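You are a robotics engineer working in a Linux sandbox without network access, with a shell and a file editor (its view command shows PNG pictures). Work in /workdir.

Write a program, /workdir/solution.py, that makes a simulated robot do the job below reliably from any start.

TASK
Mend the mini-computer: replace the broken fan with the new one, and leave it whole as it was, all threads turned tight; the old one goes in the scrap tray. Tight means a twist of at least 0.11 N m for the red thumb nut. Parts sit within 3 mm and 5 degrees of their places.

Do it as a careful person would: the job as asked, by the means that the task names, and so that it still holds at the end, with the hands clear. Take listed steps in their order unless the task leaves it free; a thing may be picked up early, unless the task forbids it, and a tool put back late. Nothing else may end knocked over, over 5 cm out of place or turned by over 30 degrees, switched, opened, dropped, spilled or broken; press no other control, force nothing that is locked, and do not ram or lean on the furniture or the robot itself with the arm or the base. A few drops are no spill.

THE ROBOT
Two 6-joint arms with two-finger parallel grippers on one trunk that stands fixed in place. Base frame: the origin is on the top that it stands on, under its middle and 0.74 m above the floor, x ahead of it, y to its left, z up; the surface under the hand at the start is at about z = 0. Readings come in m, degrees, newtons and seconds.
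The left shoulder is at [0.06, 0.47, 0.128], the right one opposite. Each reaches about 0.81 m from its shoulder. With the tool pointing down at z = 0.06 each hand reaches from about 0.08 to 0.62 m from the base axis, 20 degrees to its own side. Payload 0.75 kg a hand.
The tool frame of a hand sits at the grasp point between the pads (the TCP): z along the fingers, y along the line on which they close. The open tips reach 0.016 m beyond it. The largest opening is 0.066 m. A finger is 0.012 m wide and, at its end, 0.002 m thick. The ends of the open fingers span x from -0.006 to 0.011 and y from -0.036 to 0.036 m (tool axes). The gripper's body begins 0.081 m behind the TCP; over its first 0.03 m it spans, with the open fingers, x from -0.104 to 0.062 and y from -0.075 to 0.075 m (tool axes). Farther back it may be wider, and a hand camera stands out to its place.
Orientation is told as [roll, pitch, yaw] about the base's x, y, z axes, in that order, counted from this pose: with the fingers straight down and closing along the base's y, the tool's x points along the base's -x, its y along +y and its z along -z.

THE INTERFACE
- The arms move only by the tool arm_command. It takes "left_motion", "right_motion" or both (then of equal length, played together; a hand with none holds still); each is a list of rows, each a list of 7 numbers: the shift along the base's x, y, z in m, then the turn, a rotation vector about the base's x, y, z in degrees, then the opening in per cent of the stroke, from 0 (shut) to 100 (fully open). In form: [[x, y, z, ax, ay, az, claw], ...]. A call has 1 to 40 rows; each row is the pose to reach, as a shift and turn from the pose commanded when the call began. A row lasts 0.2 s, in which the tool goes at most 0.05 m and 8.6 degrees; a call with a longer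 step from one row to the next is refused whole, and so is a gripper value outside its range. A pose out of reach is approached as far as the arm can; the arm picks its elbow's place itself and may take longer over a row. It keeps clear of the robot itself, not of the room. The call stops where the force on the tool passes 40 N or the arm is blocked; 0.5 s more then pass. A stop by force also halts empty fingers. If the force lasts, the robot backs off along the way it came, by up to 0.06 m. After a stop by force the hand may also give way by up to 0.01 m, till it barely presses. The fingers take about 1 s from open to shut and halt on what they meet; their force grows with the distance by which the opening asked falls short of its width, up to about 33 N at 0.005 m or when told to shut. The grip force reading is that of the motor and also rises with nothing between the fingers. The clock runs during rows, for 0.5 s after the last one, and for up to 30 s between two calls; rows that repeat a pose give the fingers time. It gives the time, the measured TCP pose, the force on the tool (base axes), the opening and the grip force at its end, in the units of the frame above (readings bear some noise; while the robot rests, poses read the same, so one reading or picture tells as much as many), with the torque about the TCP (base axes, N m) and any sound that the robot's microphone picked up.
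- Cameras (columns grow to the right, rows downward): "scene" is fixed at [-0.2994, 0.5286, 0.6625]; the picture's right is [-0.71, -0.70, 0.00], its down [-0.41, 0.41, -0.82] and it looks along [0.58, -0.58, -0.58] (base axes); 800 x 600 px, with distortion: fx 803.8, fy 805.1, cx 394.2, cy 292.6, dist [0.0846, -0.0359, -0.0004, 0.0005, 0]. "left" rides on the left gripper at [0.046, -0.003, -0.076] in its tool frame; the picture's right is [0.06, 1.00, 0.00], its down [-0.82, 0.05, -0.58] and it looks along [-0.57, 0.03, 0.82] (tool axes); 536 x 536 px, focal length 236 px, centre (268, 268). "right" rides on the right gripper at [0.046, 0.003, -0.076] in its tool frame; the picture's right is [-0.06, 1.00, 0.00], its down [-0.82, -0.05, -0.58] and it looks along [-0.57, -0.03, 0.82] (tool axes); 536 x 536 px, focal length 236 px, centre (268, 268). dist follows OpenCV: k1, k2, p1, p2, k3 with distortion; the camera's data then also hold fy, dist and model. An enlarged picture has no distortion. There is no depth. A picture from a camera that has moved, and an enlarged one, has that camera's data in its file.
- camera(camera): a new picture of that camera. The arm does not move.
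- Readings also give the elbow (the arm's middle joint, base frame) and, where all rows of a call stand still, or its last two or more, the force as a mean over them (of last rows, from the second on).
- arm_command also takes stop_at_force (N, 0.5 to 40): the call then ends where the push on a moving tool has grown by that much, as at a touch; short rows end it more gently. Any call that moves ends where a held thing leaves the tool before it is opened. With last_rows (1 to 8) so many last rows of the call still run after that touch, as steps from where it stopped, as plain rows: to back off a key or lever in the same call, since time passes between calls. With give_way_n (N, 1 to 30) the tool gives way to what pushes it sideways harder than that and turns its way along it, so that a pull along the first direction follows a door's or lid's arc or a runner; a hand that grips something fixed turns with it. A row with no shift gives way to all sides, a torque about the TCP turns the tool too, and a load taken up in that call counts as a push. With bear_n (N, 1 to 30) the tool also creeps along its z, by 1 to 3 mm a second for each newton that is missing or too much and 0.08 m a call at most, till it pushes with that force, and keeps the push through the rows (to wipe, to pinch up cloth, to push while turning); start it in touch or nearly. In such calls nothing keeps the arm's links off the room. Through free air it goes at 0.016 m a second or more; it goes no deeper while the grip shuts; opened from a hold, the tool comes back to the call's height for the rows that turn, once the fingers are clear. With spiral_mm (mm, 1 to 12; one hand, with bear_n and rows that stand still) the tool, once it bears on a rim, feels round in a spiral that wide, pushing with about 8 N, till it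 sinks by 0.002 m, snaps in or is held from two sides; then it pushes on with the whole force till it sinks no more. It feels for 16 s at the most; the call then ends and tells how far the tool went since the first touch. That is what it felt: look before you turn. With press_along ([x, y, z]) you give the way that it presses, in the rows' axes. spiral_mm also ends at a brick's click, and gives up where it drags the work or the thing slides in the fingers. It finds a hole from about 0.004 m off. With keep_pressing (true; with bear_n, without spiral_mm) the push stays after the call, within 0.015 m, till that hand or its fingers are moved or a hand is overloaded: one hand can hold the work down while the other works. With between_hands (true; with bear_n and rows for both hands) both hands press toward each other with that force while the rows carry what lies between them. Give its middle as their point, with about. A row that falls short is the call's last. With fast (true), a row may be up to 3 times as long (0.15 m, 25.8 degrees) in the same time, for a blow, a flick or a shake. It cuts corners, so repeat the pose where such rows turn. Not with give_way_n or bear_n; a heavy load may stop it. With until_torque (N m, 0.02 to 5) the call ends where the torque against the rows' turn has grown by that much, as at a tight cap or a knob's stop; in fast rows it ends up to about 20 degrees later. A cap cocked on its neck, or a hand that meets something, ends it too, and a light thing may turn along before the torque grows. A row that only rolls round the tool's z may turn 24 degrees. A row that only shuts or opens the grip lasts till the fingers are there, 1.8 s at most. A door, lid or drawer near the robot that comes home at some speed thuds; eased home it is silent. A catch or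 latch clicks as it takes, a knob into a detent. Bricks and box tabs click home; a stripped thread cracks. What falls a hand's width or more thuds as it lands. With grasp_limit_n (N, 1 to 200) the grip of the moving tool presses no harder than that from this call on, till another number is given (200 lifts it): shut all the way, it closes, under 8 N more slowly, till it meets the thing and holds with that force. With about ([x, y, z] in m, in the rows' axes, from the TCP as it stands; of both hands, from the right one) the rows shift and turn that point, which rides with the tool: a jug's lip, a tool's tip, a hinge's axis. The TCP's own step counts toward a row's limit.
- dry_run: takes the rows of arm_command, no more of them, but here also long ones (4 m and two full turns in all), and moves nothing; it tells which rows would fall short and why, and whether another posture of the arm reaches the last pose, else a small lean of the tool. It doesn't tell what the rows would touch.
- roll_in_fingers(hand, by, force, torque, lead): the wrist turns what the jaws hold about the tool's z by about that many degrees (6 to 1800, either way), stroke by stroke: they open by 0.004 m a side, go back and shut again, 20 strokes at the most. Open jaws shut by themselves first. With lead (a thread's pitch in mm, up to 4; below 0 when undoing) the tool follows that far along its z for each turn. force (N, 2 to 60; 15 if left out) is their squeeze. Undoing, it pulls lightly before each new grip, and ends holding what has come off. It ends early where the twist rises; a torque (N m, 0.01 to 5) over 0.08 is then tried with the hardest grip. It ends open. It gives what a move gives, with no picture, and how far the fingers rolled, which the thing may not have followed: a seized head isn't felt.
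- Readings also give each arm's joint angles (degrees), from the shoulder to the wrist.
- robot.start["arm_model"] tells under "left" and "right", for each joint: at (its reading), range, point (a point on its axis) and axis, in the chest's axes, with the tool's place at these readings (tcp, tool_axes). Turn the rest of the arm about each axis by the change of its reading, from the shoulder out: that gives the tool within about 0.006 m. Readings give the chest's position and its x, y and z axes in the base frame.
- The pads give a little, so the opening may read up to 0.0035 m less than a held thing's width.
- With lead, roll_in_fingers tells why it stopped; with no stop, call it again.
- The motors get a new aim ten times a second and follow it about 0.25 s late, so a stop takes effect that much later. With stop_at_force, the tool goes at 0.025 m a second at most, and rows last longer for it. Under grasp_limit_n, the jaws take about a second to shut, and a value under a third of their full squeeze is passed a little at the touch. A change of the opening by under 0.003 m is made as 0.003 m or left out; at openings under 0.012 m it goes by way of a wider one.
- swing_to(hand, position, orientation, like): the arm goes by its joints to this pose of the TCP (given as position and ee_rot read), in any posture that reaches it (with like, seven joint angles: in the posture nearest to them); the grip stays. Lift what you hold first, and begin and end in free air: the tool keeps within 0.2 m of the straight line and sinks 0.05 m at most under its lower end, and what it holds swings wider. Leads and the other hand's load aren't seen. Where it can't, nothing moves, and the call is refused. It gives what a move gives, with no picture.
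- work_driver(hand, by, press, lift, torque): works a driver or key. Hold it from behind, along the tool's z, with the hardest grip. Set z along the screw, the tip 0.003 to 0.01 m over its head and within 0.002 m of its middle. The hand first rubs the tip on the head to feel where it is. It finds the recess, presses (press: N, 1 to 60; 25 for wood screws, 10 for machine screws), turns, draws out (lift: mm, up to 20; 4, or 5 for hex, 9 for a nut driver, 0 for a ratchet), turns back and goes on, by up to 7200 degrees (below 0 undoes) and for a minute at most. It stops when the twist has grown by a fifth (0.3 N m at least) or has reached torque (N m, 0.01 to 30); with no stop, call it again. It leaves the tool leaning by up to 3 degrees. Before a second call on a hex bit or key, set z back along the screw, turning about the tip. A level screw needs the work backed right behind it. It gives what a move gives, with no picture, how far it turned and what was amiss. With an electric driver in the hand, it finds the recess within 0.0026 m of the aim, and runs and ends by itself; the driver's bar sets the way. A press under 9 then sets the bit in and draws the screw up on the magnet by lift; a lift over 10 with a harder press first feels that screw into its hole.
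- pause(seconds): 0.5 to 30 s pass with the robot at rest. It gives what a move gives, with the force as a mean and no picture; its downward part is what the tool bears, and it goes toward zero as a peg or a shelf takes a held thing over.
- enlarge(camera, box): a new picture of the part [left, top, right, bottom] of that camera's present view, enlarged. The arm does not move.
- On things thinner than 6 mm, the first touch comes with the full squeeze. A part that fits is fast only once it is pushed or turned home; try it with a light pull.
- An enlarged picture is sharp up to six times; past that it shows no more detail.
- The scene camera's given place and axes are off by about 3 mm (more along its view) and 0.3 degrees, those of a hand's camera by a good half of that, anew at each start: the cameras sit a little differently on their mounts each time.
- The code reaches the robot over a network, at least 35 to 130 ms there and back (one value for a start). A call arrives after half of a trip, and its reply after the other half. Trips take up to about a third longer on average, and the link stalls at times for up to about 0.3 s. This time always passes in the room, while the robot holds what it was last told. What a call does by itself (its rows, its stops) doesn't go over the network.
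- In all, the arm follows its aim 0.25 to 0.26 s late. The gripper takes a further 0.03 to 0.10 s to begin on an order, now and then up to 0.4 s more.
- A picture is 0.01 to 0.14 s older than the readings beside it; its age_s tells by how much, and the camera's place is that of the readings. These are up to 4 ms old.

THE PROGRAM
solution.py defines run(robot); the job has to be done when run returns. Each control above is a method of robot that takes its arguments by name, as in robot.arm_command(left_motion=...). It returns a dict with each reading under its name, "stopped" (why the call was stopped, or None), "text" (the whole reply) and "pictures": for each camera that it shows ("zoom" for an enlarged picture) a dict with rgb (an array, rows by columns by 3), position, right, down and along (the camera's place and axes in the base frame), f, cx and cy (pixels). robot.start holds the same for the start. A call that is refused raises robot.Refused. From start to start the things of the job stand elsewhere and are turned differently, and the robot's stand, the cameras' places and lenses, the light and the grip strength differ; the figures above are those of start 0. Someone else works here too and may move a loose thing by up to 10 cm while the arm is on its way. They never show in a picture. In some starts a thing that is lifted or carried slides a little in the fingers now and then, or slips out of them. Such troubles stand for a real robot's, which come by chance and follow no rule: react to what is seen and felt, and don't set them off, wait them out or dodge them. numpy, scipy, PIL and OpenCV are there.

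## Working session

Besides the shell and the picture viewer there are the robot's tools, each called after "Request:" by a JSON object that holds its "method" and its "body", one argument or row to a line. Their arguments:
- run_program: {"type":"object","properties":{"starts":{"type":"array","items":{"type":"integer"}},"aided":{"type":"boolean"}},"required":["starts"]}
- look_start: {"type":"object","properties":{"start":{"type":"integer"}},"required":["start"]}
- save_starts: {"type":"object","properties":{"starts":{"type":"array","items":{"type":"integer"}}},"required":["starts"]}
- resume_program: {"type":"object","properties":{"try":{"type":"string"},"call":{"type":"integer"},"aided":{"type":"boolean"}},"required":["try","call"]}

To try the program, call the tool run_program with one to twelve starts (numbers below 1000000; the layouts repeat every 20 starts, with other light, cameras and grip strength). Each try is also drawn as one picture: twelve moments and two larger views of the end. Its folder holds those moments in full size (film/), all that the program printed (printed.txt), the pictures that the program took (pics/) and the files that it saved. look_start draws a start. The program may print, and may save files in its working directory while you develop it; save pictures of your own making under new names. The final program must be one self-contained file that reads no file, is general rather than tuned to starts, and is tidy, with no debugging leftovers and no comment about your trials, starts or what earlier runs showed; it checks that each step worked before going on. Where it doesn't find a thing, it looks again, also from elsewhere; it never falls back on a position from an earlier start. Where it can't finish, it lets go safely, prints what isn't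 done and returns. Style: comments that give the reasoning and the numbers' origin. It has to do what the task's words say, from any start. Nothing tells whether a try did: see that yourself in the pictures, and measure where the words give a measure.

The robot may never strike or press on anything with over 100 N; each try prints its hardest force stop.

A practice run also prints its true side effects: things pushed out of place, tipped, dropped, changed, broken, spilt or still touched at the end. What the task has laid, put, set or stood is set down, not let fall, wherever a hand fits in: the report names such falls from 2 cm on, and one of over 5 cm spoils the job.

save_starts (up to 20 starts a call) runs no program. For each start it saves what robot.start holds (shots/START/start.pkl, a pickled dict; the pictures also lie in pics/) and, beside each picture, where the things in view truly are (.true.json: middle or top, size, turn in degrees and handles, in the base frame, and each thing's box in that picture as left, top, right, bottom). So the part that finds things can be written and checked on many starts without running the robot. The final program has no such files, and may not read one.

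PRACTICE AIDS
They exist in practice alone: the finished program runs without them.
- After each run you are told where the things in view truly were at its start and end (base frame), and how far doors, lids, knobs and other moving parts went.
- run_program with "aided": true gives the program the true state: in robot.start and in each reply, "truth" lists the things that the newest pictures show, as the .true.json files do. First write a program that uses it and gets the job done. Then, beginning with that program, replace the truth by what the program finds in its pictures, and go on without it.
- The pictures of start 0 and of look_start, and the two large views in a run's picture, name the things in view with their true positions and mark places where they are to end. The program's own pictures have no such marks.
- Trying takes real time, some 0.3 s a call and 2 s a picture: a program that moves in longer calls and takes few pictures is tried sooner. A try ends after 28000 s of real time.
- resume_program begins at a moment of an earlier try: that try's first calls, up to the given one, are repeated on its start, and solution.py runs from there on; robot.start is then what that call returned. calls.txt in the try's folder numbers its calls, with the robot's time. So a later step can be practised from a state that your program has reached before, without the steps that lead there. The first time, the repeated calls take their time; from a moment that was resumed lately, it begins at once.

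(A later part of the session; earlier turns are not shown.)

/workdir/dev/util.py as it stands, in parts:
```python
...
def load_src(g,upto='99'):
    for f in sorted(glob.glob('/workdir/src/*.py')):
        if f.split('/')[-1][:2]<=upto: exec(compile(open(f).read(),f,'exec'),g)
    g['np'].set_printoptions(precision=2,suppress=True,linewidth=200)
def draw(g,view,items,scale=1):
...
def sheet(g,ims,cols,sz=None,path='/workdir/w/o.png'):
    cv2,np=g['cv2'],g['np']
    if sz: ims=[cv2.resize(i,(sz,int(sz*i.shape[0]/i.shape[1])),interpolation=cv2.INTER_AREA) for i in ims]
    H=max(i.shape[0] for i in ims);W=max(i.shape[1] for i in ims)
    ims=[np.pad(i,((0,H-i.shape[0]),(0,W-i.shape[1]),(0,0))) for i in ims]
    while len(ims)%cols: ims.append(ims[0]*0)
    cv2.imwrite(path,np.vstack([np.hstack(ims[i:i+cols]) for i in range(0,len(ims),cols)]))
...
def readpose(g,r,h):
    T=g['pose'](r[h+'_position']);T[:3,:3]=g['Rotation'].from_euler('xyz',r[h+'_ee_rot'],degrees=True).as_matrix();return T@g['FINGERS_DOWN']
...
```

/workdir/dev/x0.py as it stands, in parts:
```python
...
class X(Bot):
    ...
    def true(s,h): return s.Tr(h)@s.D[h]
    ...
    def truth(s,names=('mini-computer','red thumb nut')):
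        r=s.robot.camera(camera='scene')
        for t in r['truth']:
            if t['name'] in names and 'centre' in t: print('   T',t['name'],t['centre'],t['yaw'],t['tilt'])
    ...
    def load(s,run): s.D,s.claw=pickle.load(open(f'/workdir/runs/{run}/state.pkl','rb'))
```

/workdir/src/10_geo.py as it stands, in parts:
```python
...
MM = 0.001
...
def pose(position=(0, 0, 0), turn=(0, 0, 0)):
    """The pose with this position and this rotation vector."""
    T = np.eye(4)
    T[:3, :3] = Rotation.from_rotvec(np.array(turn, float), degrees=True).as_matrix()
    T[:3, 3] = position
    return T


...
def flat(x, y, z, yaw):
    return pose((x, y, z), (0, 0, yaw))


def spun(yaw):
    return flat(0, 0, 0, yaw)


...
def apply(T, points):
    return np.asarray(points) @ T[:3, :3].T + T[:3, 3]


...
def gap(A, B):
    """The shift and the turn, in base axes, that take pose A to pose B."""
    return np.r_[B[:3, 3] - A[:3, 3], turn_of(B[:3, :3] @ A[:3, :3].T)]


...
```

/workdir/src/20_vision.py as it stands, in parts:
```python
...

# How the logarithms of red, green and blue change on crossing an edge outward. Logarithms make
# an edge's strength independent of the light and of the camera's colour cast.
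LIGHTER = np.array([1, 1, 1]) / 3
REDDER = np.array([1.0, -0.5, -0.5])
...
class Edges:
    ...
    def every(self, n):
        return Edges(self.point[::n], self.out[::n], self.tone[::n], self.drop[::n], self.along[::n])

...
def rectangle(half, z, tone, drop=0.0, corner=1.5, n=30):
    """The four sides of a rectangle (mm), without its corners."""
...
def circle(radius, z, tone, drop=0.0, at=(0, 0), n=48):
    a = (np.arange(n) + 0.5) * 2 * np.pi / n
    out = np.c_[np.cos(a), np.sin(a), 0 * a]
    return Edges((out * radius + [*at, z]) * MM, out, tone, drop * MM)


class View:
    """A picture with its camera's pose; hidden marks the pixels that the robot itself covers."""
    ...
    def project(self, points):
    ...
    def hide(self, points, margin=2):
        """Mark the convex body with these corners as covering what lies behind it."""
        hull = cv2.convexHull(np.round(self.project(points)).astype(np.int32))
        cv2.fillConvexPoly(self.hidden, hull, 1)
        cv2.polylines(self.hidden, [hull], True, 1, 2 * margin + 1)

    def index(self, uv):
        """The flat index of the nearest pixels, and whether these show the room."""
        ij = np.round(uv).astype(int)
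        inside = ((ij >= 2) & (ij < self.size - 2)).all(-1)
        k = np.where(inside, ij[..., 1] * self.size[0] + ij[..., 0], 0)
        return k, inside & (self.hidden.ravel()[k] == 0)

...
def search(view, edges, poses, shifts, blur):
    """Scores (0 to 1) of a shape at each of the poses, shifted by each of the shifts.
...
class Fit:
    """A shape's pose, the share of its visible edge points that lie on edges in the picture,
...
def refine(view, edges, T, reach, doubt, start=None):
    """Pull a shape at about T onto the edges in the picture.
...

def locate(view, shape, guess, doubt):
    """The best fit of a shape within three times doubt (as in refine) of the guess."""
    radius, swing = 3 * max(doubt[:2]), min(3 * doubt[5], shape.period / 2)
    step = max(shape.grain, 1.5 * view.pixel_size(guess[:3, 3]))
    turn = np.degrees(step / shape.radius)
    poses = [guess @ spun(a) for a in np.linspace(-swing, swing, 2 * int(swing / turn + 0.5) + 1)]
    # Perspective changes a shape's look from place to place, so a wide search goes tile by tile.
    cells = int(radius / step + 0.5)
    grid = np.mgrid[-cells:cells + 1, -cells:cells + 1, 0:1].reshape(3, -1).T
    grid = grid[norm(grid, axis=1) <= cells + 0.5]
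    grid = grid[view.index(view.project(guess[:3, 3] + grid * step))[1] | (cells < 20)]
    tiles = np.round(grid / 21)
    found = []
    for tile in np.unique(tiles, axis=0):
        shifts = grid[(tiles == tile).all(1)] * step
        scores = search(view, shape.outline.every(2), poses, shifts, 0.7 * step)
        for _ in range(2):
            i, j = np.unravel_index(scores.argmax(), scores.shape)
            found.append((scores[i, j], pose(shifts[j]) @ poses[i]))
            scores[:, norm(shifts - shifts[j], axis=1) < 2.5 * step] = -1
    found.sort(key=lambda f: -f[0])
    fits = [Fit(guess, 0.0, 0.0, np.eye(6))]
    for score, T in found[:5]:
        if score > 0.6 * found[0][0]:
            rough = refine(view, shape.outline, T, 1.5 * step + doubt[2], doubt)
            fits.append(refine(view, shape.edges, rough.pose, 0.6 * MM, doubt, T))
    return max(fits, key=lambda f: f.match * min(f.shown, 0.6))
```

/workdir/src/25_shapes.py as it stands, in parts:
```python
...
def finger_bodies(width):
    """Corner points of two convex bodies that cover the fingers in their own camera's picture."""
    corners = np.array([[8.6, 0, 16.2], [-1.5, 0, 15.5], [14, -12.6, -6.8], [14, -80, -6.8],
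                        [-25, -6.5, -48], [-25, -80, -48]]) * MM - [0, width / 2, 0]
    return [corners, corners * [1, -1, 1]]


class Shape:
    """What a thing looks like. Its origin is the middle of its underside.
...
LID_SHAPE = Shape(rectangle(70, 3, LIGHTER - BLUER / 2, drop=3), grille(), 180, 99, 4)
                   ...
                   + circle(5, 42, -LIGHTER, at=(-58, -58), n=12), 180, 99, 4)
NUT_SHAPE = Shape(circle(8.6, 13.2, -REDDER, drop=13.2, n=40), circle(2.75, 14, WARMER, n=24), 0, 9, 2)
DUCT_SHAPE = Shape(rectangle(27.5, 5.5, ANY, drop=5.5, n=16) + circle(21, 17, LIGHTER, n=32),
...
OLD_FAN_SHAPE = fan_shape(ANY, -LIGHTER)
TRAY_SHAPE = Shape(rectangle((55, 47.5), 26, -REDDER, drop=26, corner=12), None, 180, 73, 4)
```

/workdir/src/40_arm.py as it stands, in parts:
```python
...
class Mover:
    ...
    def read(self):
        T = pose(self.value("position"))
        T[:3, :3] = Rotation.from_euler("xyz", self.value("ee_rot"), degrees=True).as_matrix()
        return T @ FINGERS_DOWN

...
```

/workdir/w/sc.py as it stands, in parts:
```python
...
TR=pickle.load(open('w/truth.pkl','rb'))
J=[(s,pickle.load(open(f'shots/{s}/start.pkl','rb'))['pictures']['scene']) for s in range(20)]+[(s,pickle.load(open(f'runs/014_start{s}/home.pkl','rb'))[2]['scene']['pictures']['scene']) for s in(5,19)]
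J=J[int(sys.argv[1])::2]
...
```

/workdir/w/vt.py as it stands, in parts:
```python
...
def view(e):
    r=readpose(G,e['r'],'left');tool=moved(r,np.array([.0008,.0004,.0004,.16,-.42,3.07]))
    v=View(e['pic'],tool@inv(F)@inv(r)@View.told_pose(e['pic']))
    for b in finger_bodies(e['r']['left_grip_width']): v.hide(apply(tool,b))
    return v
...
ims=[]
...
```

View /workdir/w/o.png

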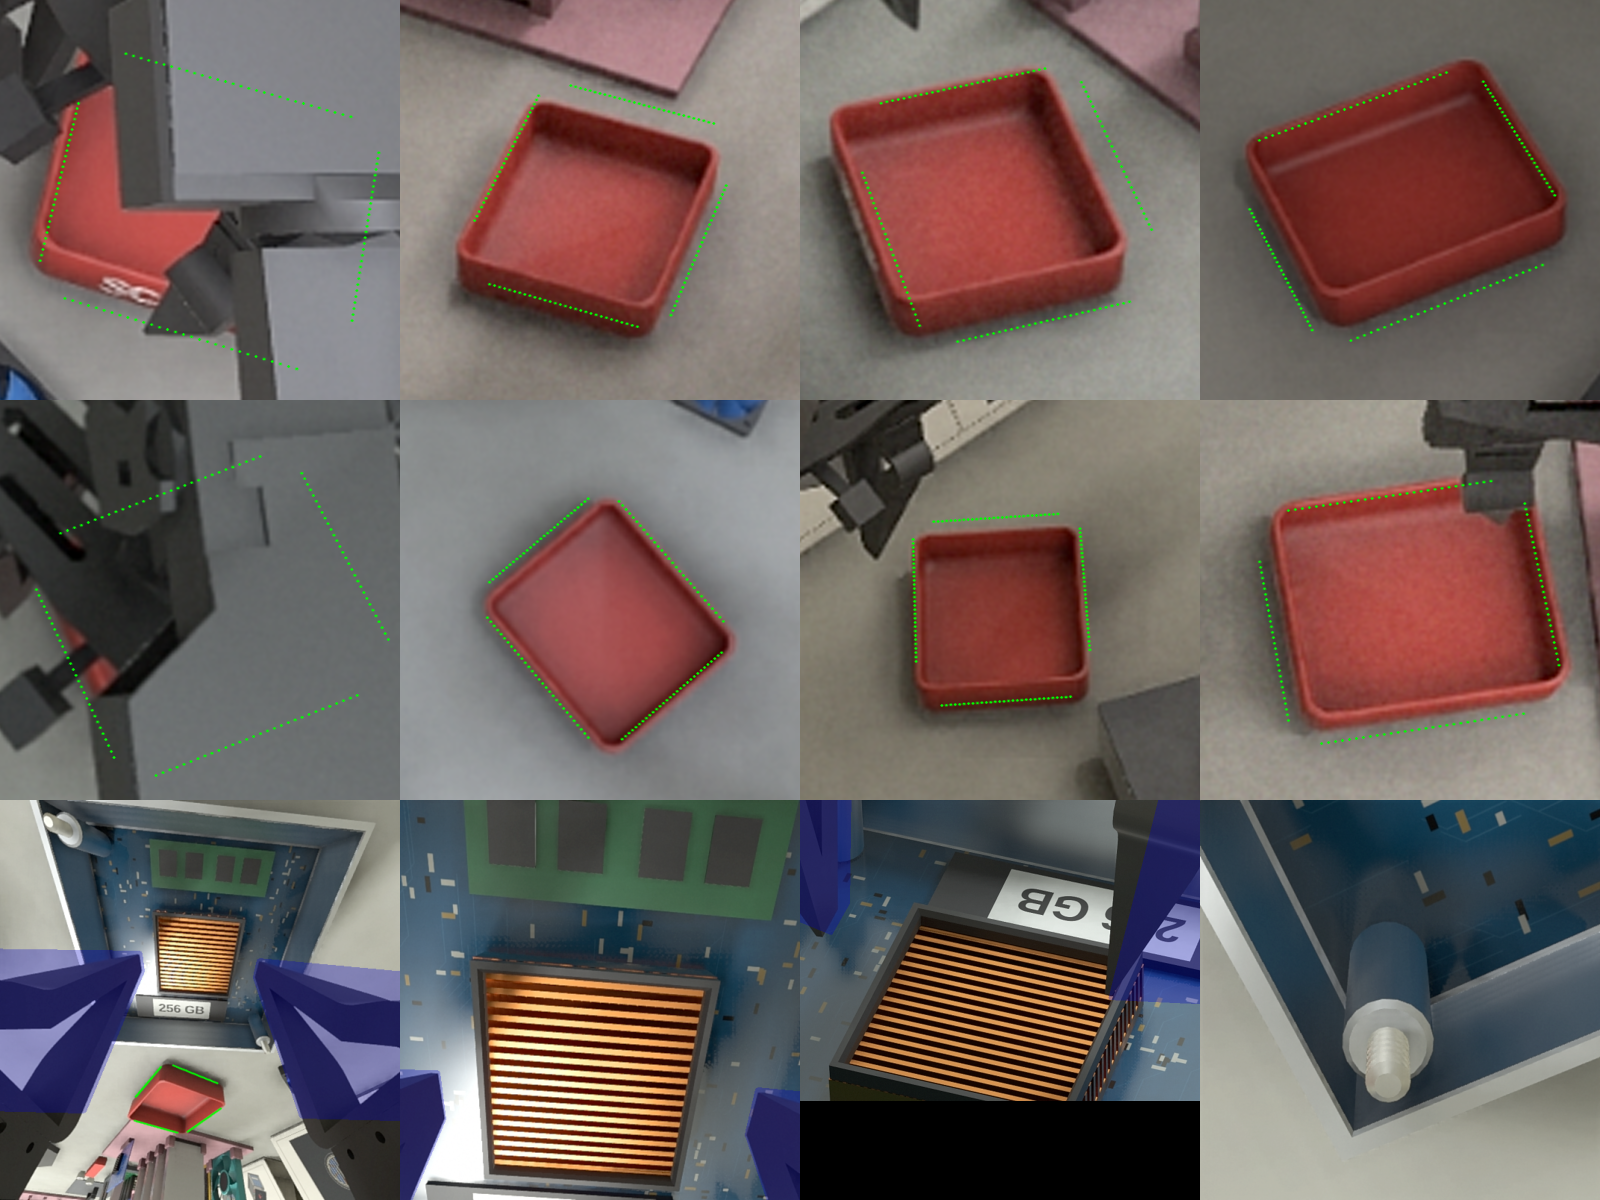

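```bash
cd /workdir; cat > w/sc2.py <<'E'
exec(open('w/vt.py').read().split("W=flat")[0])
TR=pickle.load(open('w/truth.pkl','rb'));ims=[]
for s in(9,11,13,2,4,18,7,17):
    v=View(pickle.load(open(f'shots/{s}/start.pkl','rb'))['pictures']['scene']);T=TR[s]['scrap tray'];T=flat(*T['centre'][:2],0,T['yaw'])
    f=locate(v,TRAY_SHAPE,T,[.01,.01,.003,.4,.4,90]);c=TR[s]['computer lid'];C=flat(*c['centre'][:2],.042,c['yaw']);g=locate(v,LID_SHAPE,C,[.005,.005,.003,.4,.4,2])
    print(s,f.match,gap(T,f.pose)*[1e3,1e3,1e3,1,1,1],gap(C,g.pose)*[1e3,1e3,1e3,1,1,1],[(t.get('centre'),t.get('yaw')) for fn in glob.glob(f'shots/{s}/pics/*.true.json') for t in json.load(open(fn))['things'] if 'tray' in t['name']])
    im=draw(G,v,[(TRAY_SHAPE.edges,f.pose)],3);c=(v.project(T[:3,3])*3).astype(int);ims.append(im[c[1]-220:c[1]+180,c[0]-200:c[0]+200])
sheet(G,ims,4,300)
E
python3 w/sc2.py
```

```text
9 0.5 [ 4.43 12.31 -1.76 -0.   -0.04  0.04] [ 3.1   8.08 -2.5   0.49  0.05  0.25] [(None, 94.0), ([0.244, -0.204, 0.013], 94.0), (None, 94.0), ([0.244, -0.204, 0.013], 94.0), (None, 94.0), ([0.244, -0.204, 0.013], 94.0)]
11 0.775 [ 15.69   0.23 -10.96   0.42   0.94  -0.48] [ 4.34 10.13  4.06  0.42 -0.08 -0.21] [(None, 155.0), ([0.387, -0.151, 0.013], 155.0), (None, 155.0), ([0.387, -0.151, 0.013], 155.0), (None, 155.0), ([0.387, -0.151, 0.013], 155.0)]
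13 1.0 [ 13.45  13.54 -14.05  -0.89  -0.04  -0.3 ] [ 4.36  1.57  1.13  0.09 -0.37 -0.12] [(None, 166.0), ([0.219, 0.189, 0.013], 166.0), (None, 166.0), ([0.219, 0.189, 0.013], 166.0), (None, 166.0), ([0.219, 0.189, 0.013], 166.0)]
2 1.0 [-2.04 -3.99 -1.02 -0.11 -0.24  0.13] [-2.12 -4.51 -2.5  -0.21  0.58  0.43] [(None, 60.0), ([0.156, -0.14, 0.013], 60.0), (None, 60.0), ([0.156, -0.14, 0.013], 60.0), (None, 60.0), ([0.156, -0.14, 0.013], 60.0)]
4 0.75 [-2.76  2.98 -0.41 -0.05  0.11 -0.52] [-3.42  3.33 -2.09  0.31  0.17  0.37] [(None, -35.0), ([0.38, -0.023, 0.013], -35.0), (None, -35.0), ([0.38, -0.023, 0.013], -35.0), (None, -35.0), ([0.38, -0.023, 0.013], -35.0)]
18 0.95 [  8.19  -7.06 -10.31  -0.1    0.    -0.14] [ 3.54 -2.21  2.96 -0.03 -0.03 -0.47] [(None, 95.0), ([0.362, -0.229, 0.013], 95.0), (None, 95.0), ([0.362, -0.229, 0.013], 95.0), (None, 95.0), ([0.362, -0.229, 0.013], 95.0)]
7 0.75 [ 1.05  6.13 -6.37  0.06  0.01  0.17] [-2.27  6.89  0.08  0.19  0.49  0.45] [(None, 31.0), ([0.286, -0.106, 0.013], 31.0), (None, 31.0), ([0.286, -0.106, 0.013], 31.0), (None, 31.0), ([0.286, -0.106, 0.013], 31.0)]
17 0.575 [ 2.18 -4.41 -1.33  0.06  0.08 -0.26] [-0.45 -3.56 -1.23  0.14  0.25 -0.12] [(None, 163.0), ([0.377, -0.146, 0.013], 163.0), (None, 163.0), ([0.377, -0.146, 0.013], 163.0), (None, 163.0), ([0.377, -0.146, 0.013], 163.0)]
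```

View /workdir/w/o.png

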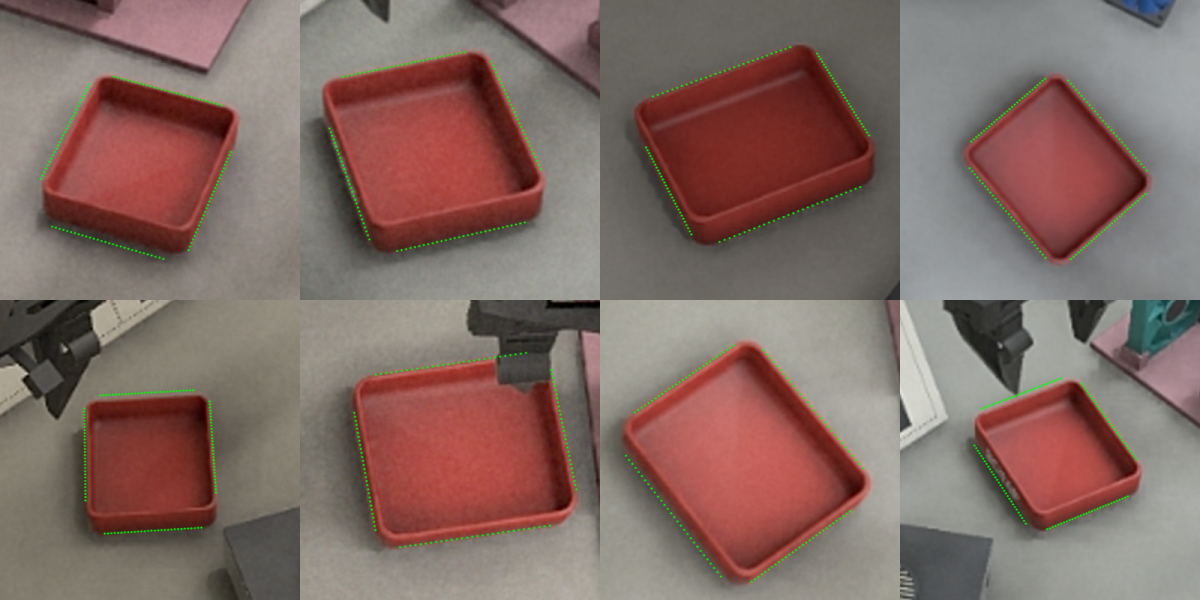

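```bash
cd /workdir; cat > w/sc3.py <<'E'
import sys,time;sys.path.insert(0,'dev')
from util import *
load_src(globals(),'30');G=globals()
TR=pickle.load(open('w/truth.pkl','rb'))
V=[(View(pickle.load(open(f'shots/{s}/start.pkl','rb'))['pictures']['scene']),flat(*TR[s]['scrap tray']['centre'][:2],0,TR[s]['scrap tray']['yaw'])) for s in(9,11,13,2,4,18,7,17)]
for a,b,h,d in[(55,47.5,26,26),(55,47.5,26,23),(55,47.5,26,20),(54.5,47,26,23),(54,46.5,26,26),(54,46.5,26,23),(55,47.5,24,24),(54,46.5,24,24)]:
    S=Shape(rectangle((a,b),h,-REDDER,drop=d,corner=12),None,180,73,4)
    F=[locate(v,S,T,[.005,.005,.003,.4,.4,2]) for v,T in V]
    print(a,b,h,d,np.array([f.match for f in F]),np.array([f.pose[2,3]*1e3 for f in F]).round())
E
python3 w/sc3.py
```

```text
55 47.5 26 26 [0.75 0.78 1.   1.   0.75 0.95 0.75 0.58] [-10. -12. -14.  -1.  -0. -10.  -6.  -1.]
55 47.5 26 23 [1.   0.76 1.   1.   1.   0.95 0.75 0.78] [-12.  -4.  -9.  -0.  -4.  -6.  -5.  -5.]
55 47.5 26 20 [1.   0.76 1.   1.   1.   0.96 1.   0.79] [-7.  1. -3. -0. -1. -2. -4. -2.]
54.5 47 26 23 [1.   1.   1.   1.   1.   0.96 0.99 0.78] [-7. -6. -4.  6.  0.  1. -1. -4.]
54 46.5 26 26 [0.99 1.   1.   1.   0.75 0.96 0.96 0.78] [-7. -7. -3. 12.  7.  4.  2. -6.]
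54 46.5 26 23 [1.   1.   1.   1.   0.97 0.96 1.   0.79] [-1. -2.  2. 12.  3.  8.  4. -2.]
55 47.5 24 24 [1.   0.78 1.   1.   0.75 0.95 0.75 0.67] [-12.  -7.  -9.   1.  -0.  -6.  -4.  -5.]
54 46.5 24 24 [1.   0.99 1.   1.   0.78 0.96 1.   0.78] [-2. -2.  2. 13. -3.  8.  3. -2.]
```

```bash
cd /workdir; df -h . | tail -1; ls runs/014_start5 runs/014_start5/pics; tail -3 runs/014_start5/calls.txt | cut -c1-200; python3 - <<'E'
s=open('src/20_vision.py').read()
s=s.replace('''# How the logarithms of red, green and blue change on crossing an edge outward. Logarithms make
# an edge's strength independent of the light and of the camera's colour cast.''','''# How red, green and blue change on crossing an edge outward. Changes are taken as shares of the
# local value, which makes them independent of the light and of the camera's colour cast.''')
a=s.index('\n\ndef locate')
s=s[:a].rstrip('\n')+'''


def locate(view, shape, guess, doubt):
    """The best fit of a shape within three times doubt (as in refine) of the guess."""
    radius, swing = 3 * max(doubt[:2]), min(3 * doubt[5], shape.period / 2)
    step = np.clip(radius / 40, shape.grain, 1.7 * shape.grain)
    turn = np.degrees(step / shape.radius)
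    yaws = np.linspace(-swing, swing, 2 * int(swing / turn + 0.5) + 1)
    poses = [guess @ spun(a) for a in yaws]
    # Perspective changes a shape's look from place to place, so a wide search goes tile by tile.
    cells = int(radius / step + 0.5)
    grid = np.mgrid[-cells:cells + 1, -cells:cells + 1, 0:1].reshape(3, -1).T
    grid = grid[norm(grid, axis=1) <= cells + 0.5]
    grid = grid[view.index(view.project(guess[:3, 3] + grid * step))[1] | (cells < 20)]
    tiles = np.round(grid / 21)
    found = []
    for tile in np.unique(tiles, axis=0):
        shifts = grid[(tiles == tile).all(1)] * step
        scores = search(view, shape.outline.every(2), poses, shifts, 0.7 * step)
        for _ in range(2):
            i, j = np.unravel_index(scores.argmax(), scores.shape)
            found.append((scores[i, j], pose(shifts[j]) @ poses[i]))
            scores[np.ix_(abs(yaws - yaws[i]) < 30, norm(shifts - shifts[j], axis=1) < 2.5 * step)] = -1
    found.sort(key=lambda f: -f[0])
    fits = [Fit(guess, 0.0, 0.0, np.eye(6))]
    for score, T in found[:6]:
        if score > 0.6 * found[0][0]:
            rough = refine(view, shape.outline, T, 1.5 * step + doubt[2], doubt)
            fits.append(refine(view, shape.edges, rough.pose, 0.6 * MM, doubt, T))
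    return max(fits, key=lambda f: f.match * min(f.shown, 0.6))
'''
open('src/20_vision.py','w').write(s)
s=open('src/25_shapes.py').read()
s=s.replace('rectangle((55, 47.5), 26, -REDDER, drop=26, corner=12)','rectangle((54.5, 47), 26, -REDDER, drop=21.5, corner=12)')
s=s.replace('''NUT_SHAPE =''','''COMPUTER_SHAPE = Shape(LID_SHAPE.outline + circle(8.6, 16.2, -REDDER, drop=13.2, at=(58, 58), n=24)
                       + circle(8.6, 16.2, -REDDER, drop=13.2, at=(-58, -58), n=24), None, 180, 99, 4)
NUT_SHAPE =''')
open('src/25_shapes.py','w').write(s)
E
cat > w/map.py <<'E'
import sys,time;sys.path.insert(0,'dev')
from util import *
load_src(globals(),'30');G=globals()
CELL=5*MM
CELLS=np.mgrid[0:125,-125:126,0:1].reshape(3,125,251).transpose(1,2,0)*CELL
def bare_table(view):
    light=np.log(cv2.GaussianBlur(view.smooth,(0,0),1.0))
    steep=np.hypot(*(cv2.Sobel(light.mean(-1),-1,*d)/8 for d in((1,0),(0,1))))
    k,seen=view.index(view.project(CELLS))
    even=(steep<0.012)&(view.hidden==0)
    _,labels=cv2.connectedComponents(cv2.erode(even.astype(np.uint8),np.ones((3,3))),connectivity=4)
    label=labels.ravel()[k]*seen
    count=np.bincount(label.ravel());count[0]=0
    return label==count.argmax(),labels==count.argmax()
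ims=[]
for s in(5,19):
    st,rd,pics=pickle.load(open(f'runs/014_start{s}/home.pkl','rb'));M=np.zeros(CELLS.shape,np.uint8)
    for i,c in enumerate(('scene','left','right')):
        v=View(pics[c]['pictures'][c])
        if c!='scene':
            for b in finger_bodies(.066): v.hide(apply(readpose(G,rd,c),b))
        m,l=bare_table(v);M[...,i]=m*255;im=draw(G,v,[]);im[l]=im[l]*.7+[0,70,0];ims.append(im)
    ims.append(cv2.resize(M[::-1,::-1],None,fx=3,fy=3,interpolation=0))
sheet(G,ims,4,480)
E
python3 w/map.py
```

```text
/dev/vda        252G  2.2G   80G   3% /
runs/014_start5:
calls.txt
film
film.png
home.pkl
out.pkl
pics
printed.txt
solution.py

runs/014_start5/pics:
000_left.json
000_left.png
000_right.json
000_right.png
000_scene.json
000_scene.png
005_scene.json
005_scene.png
006_left.json
006_left.png
007_right.json
007_right.png
93 94.8 s arm_command
94 95.8 s arm_command
95 97.2 s arm_command
```

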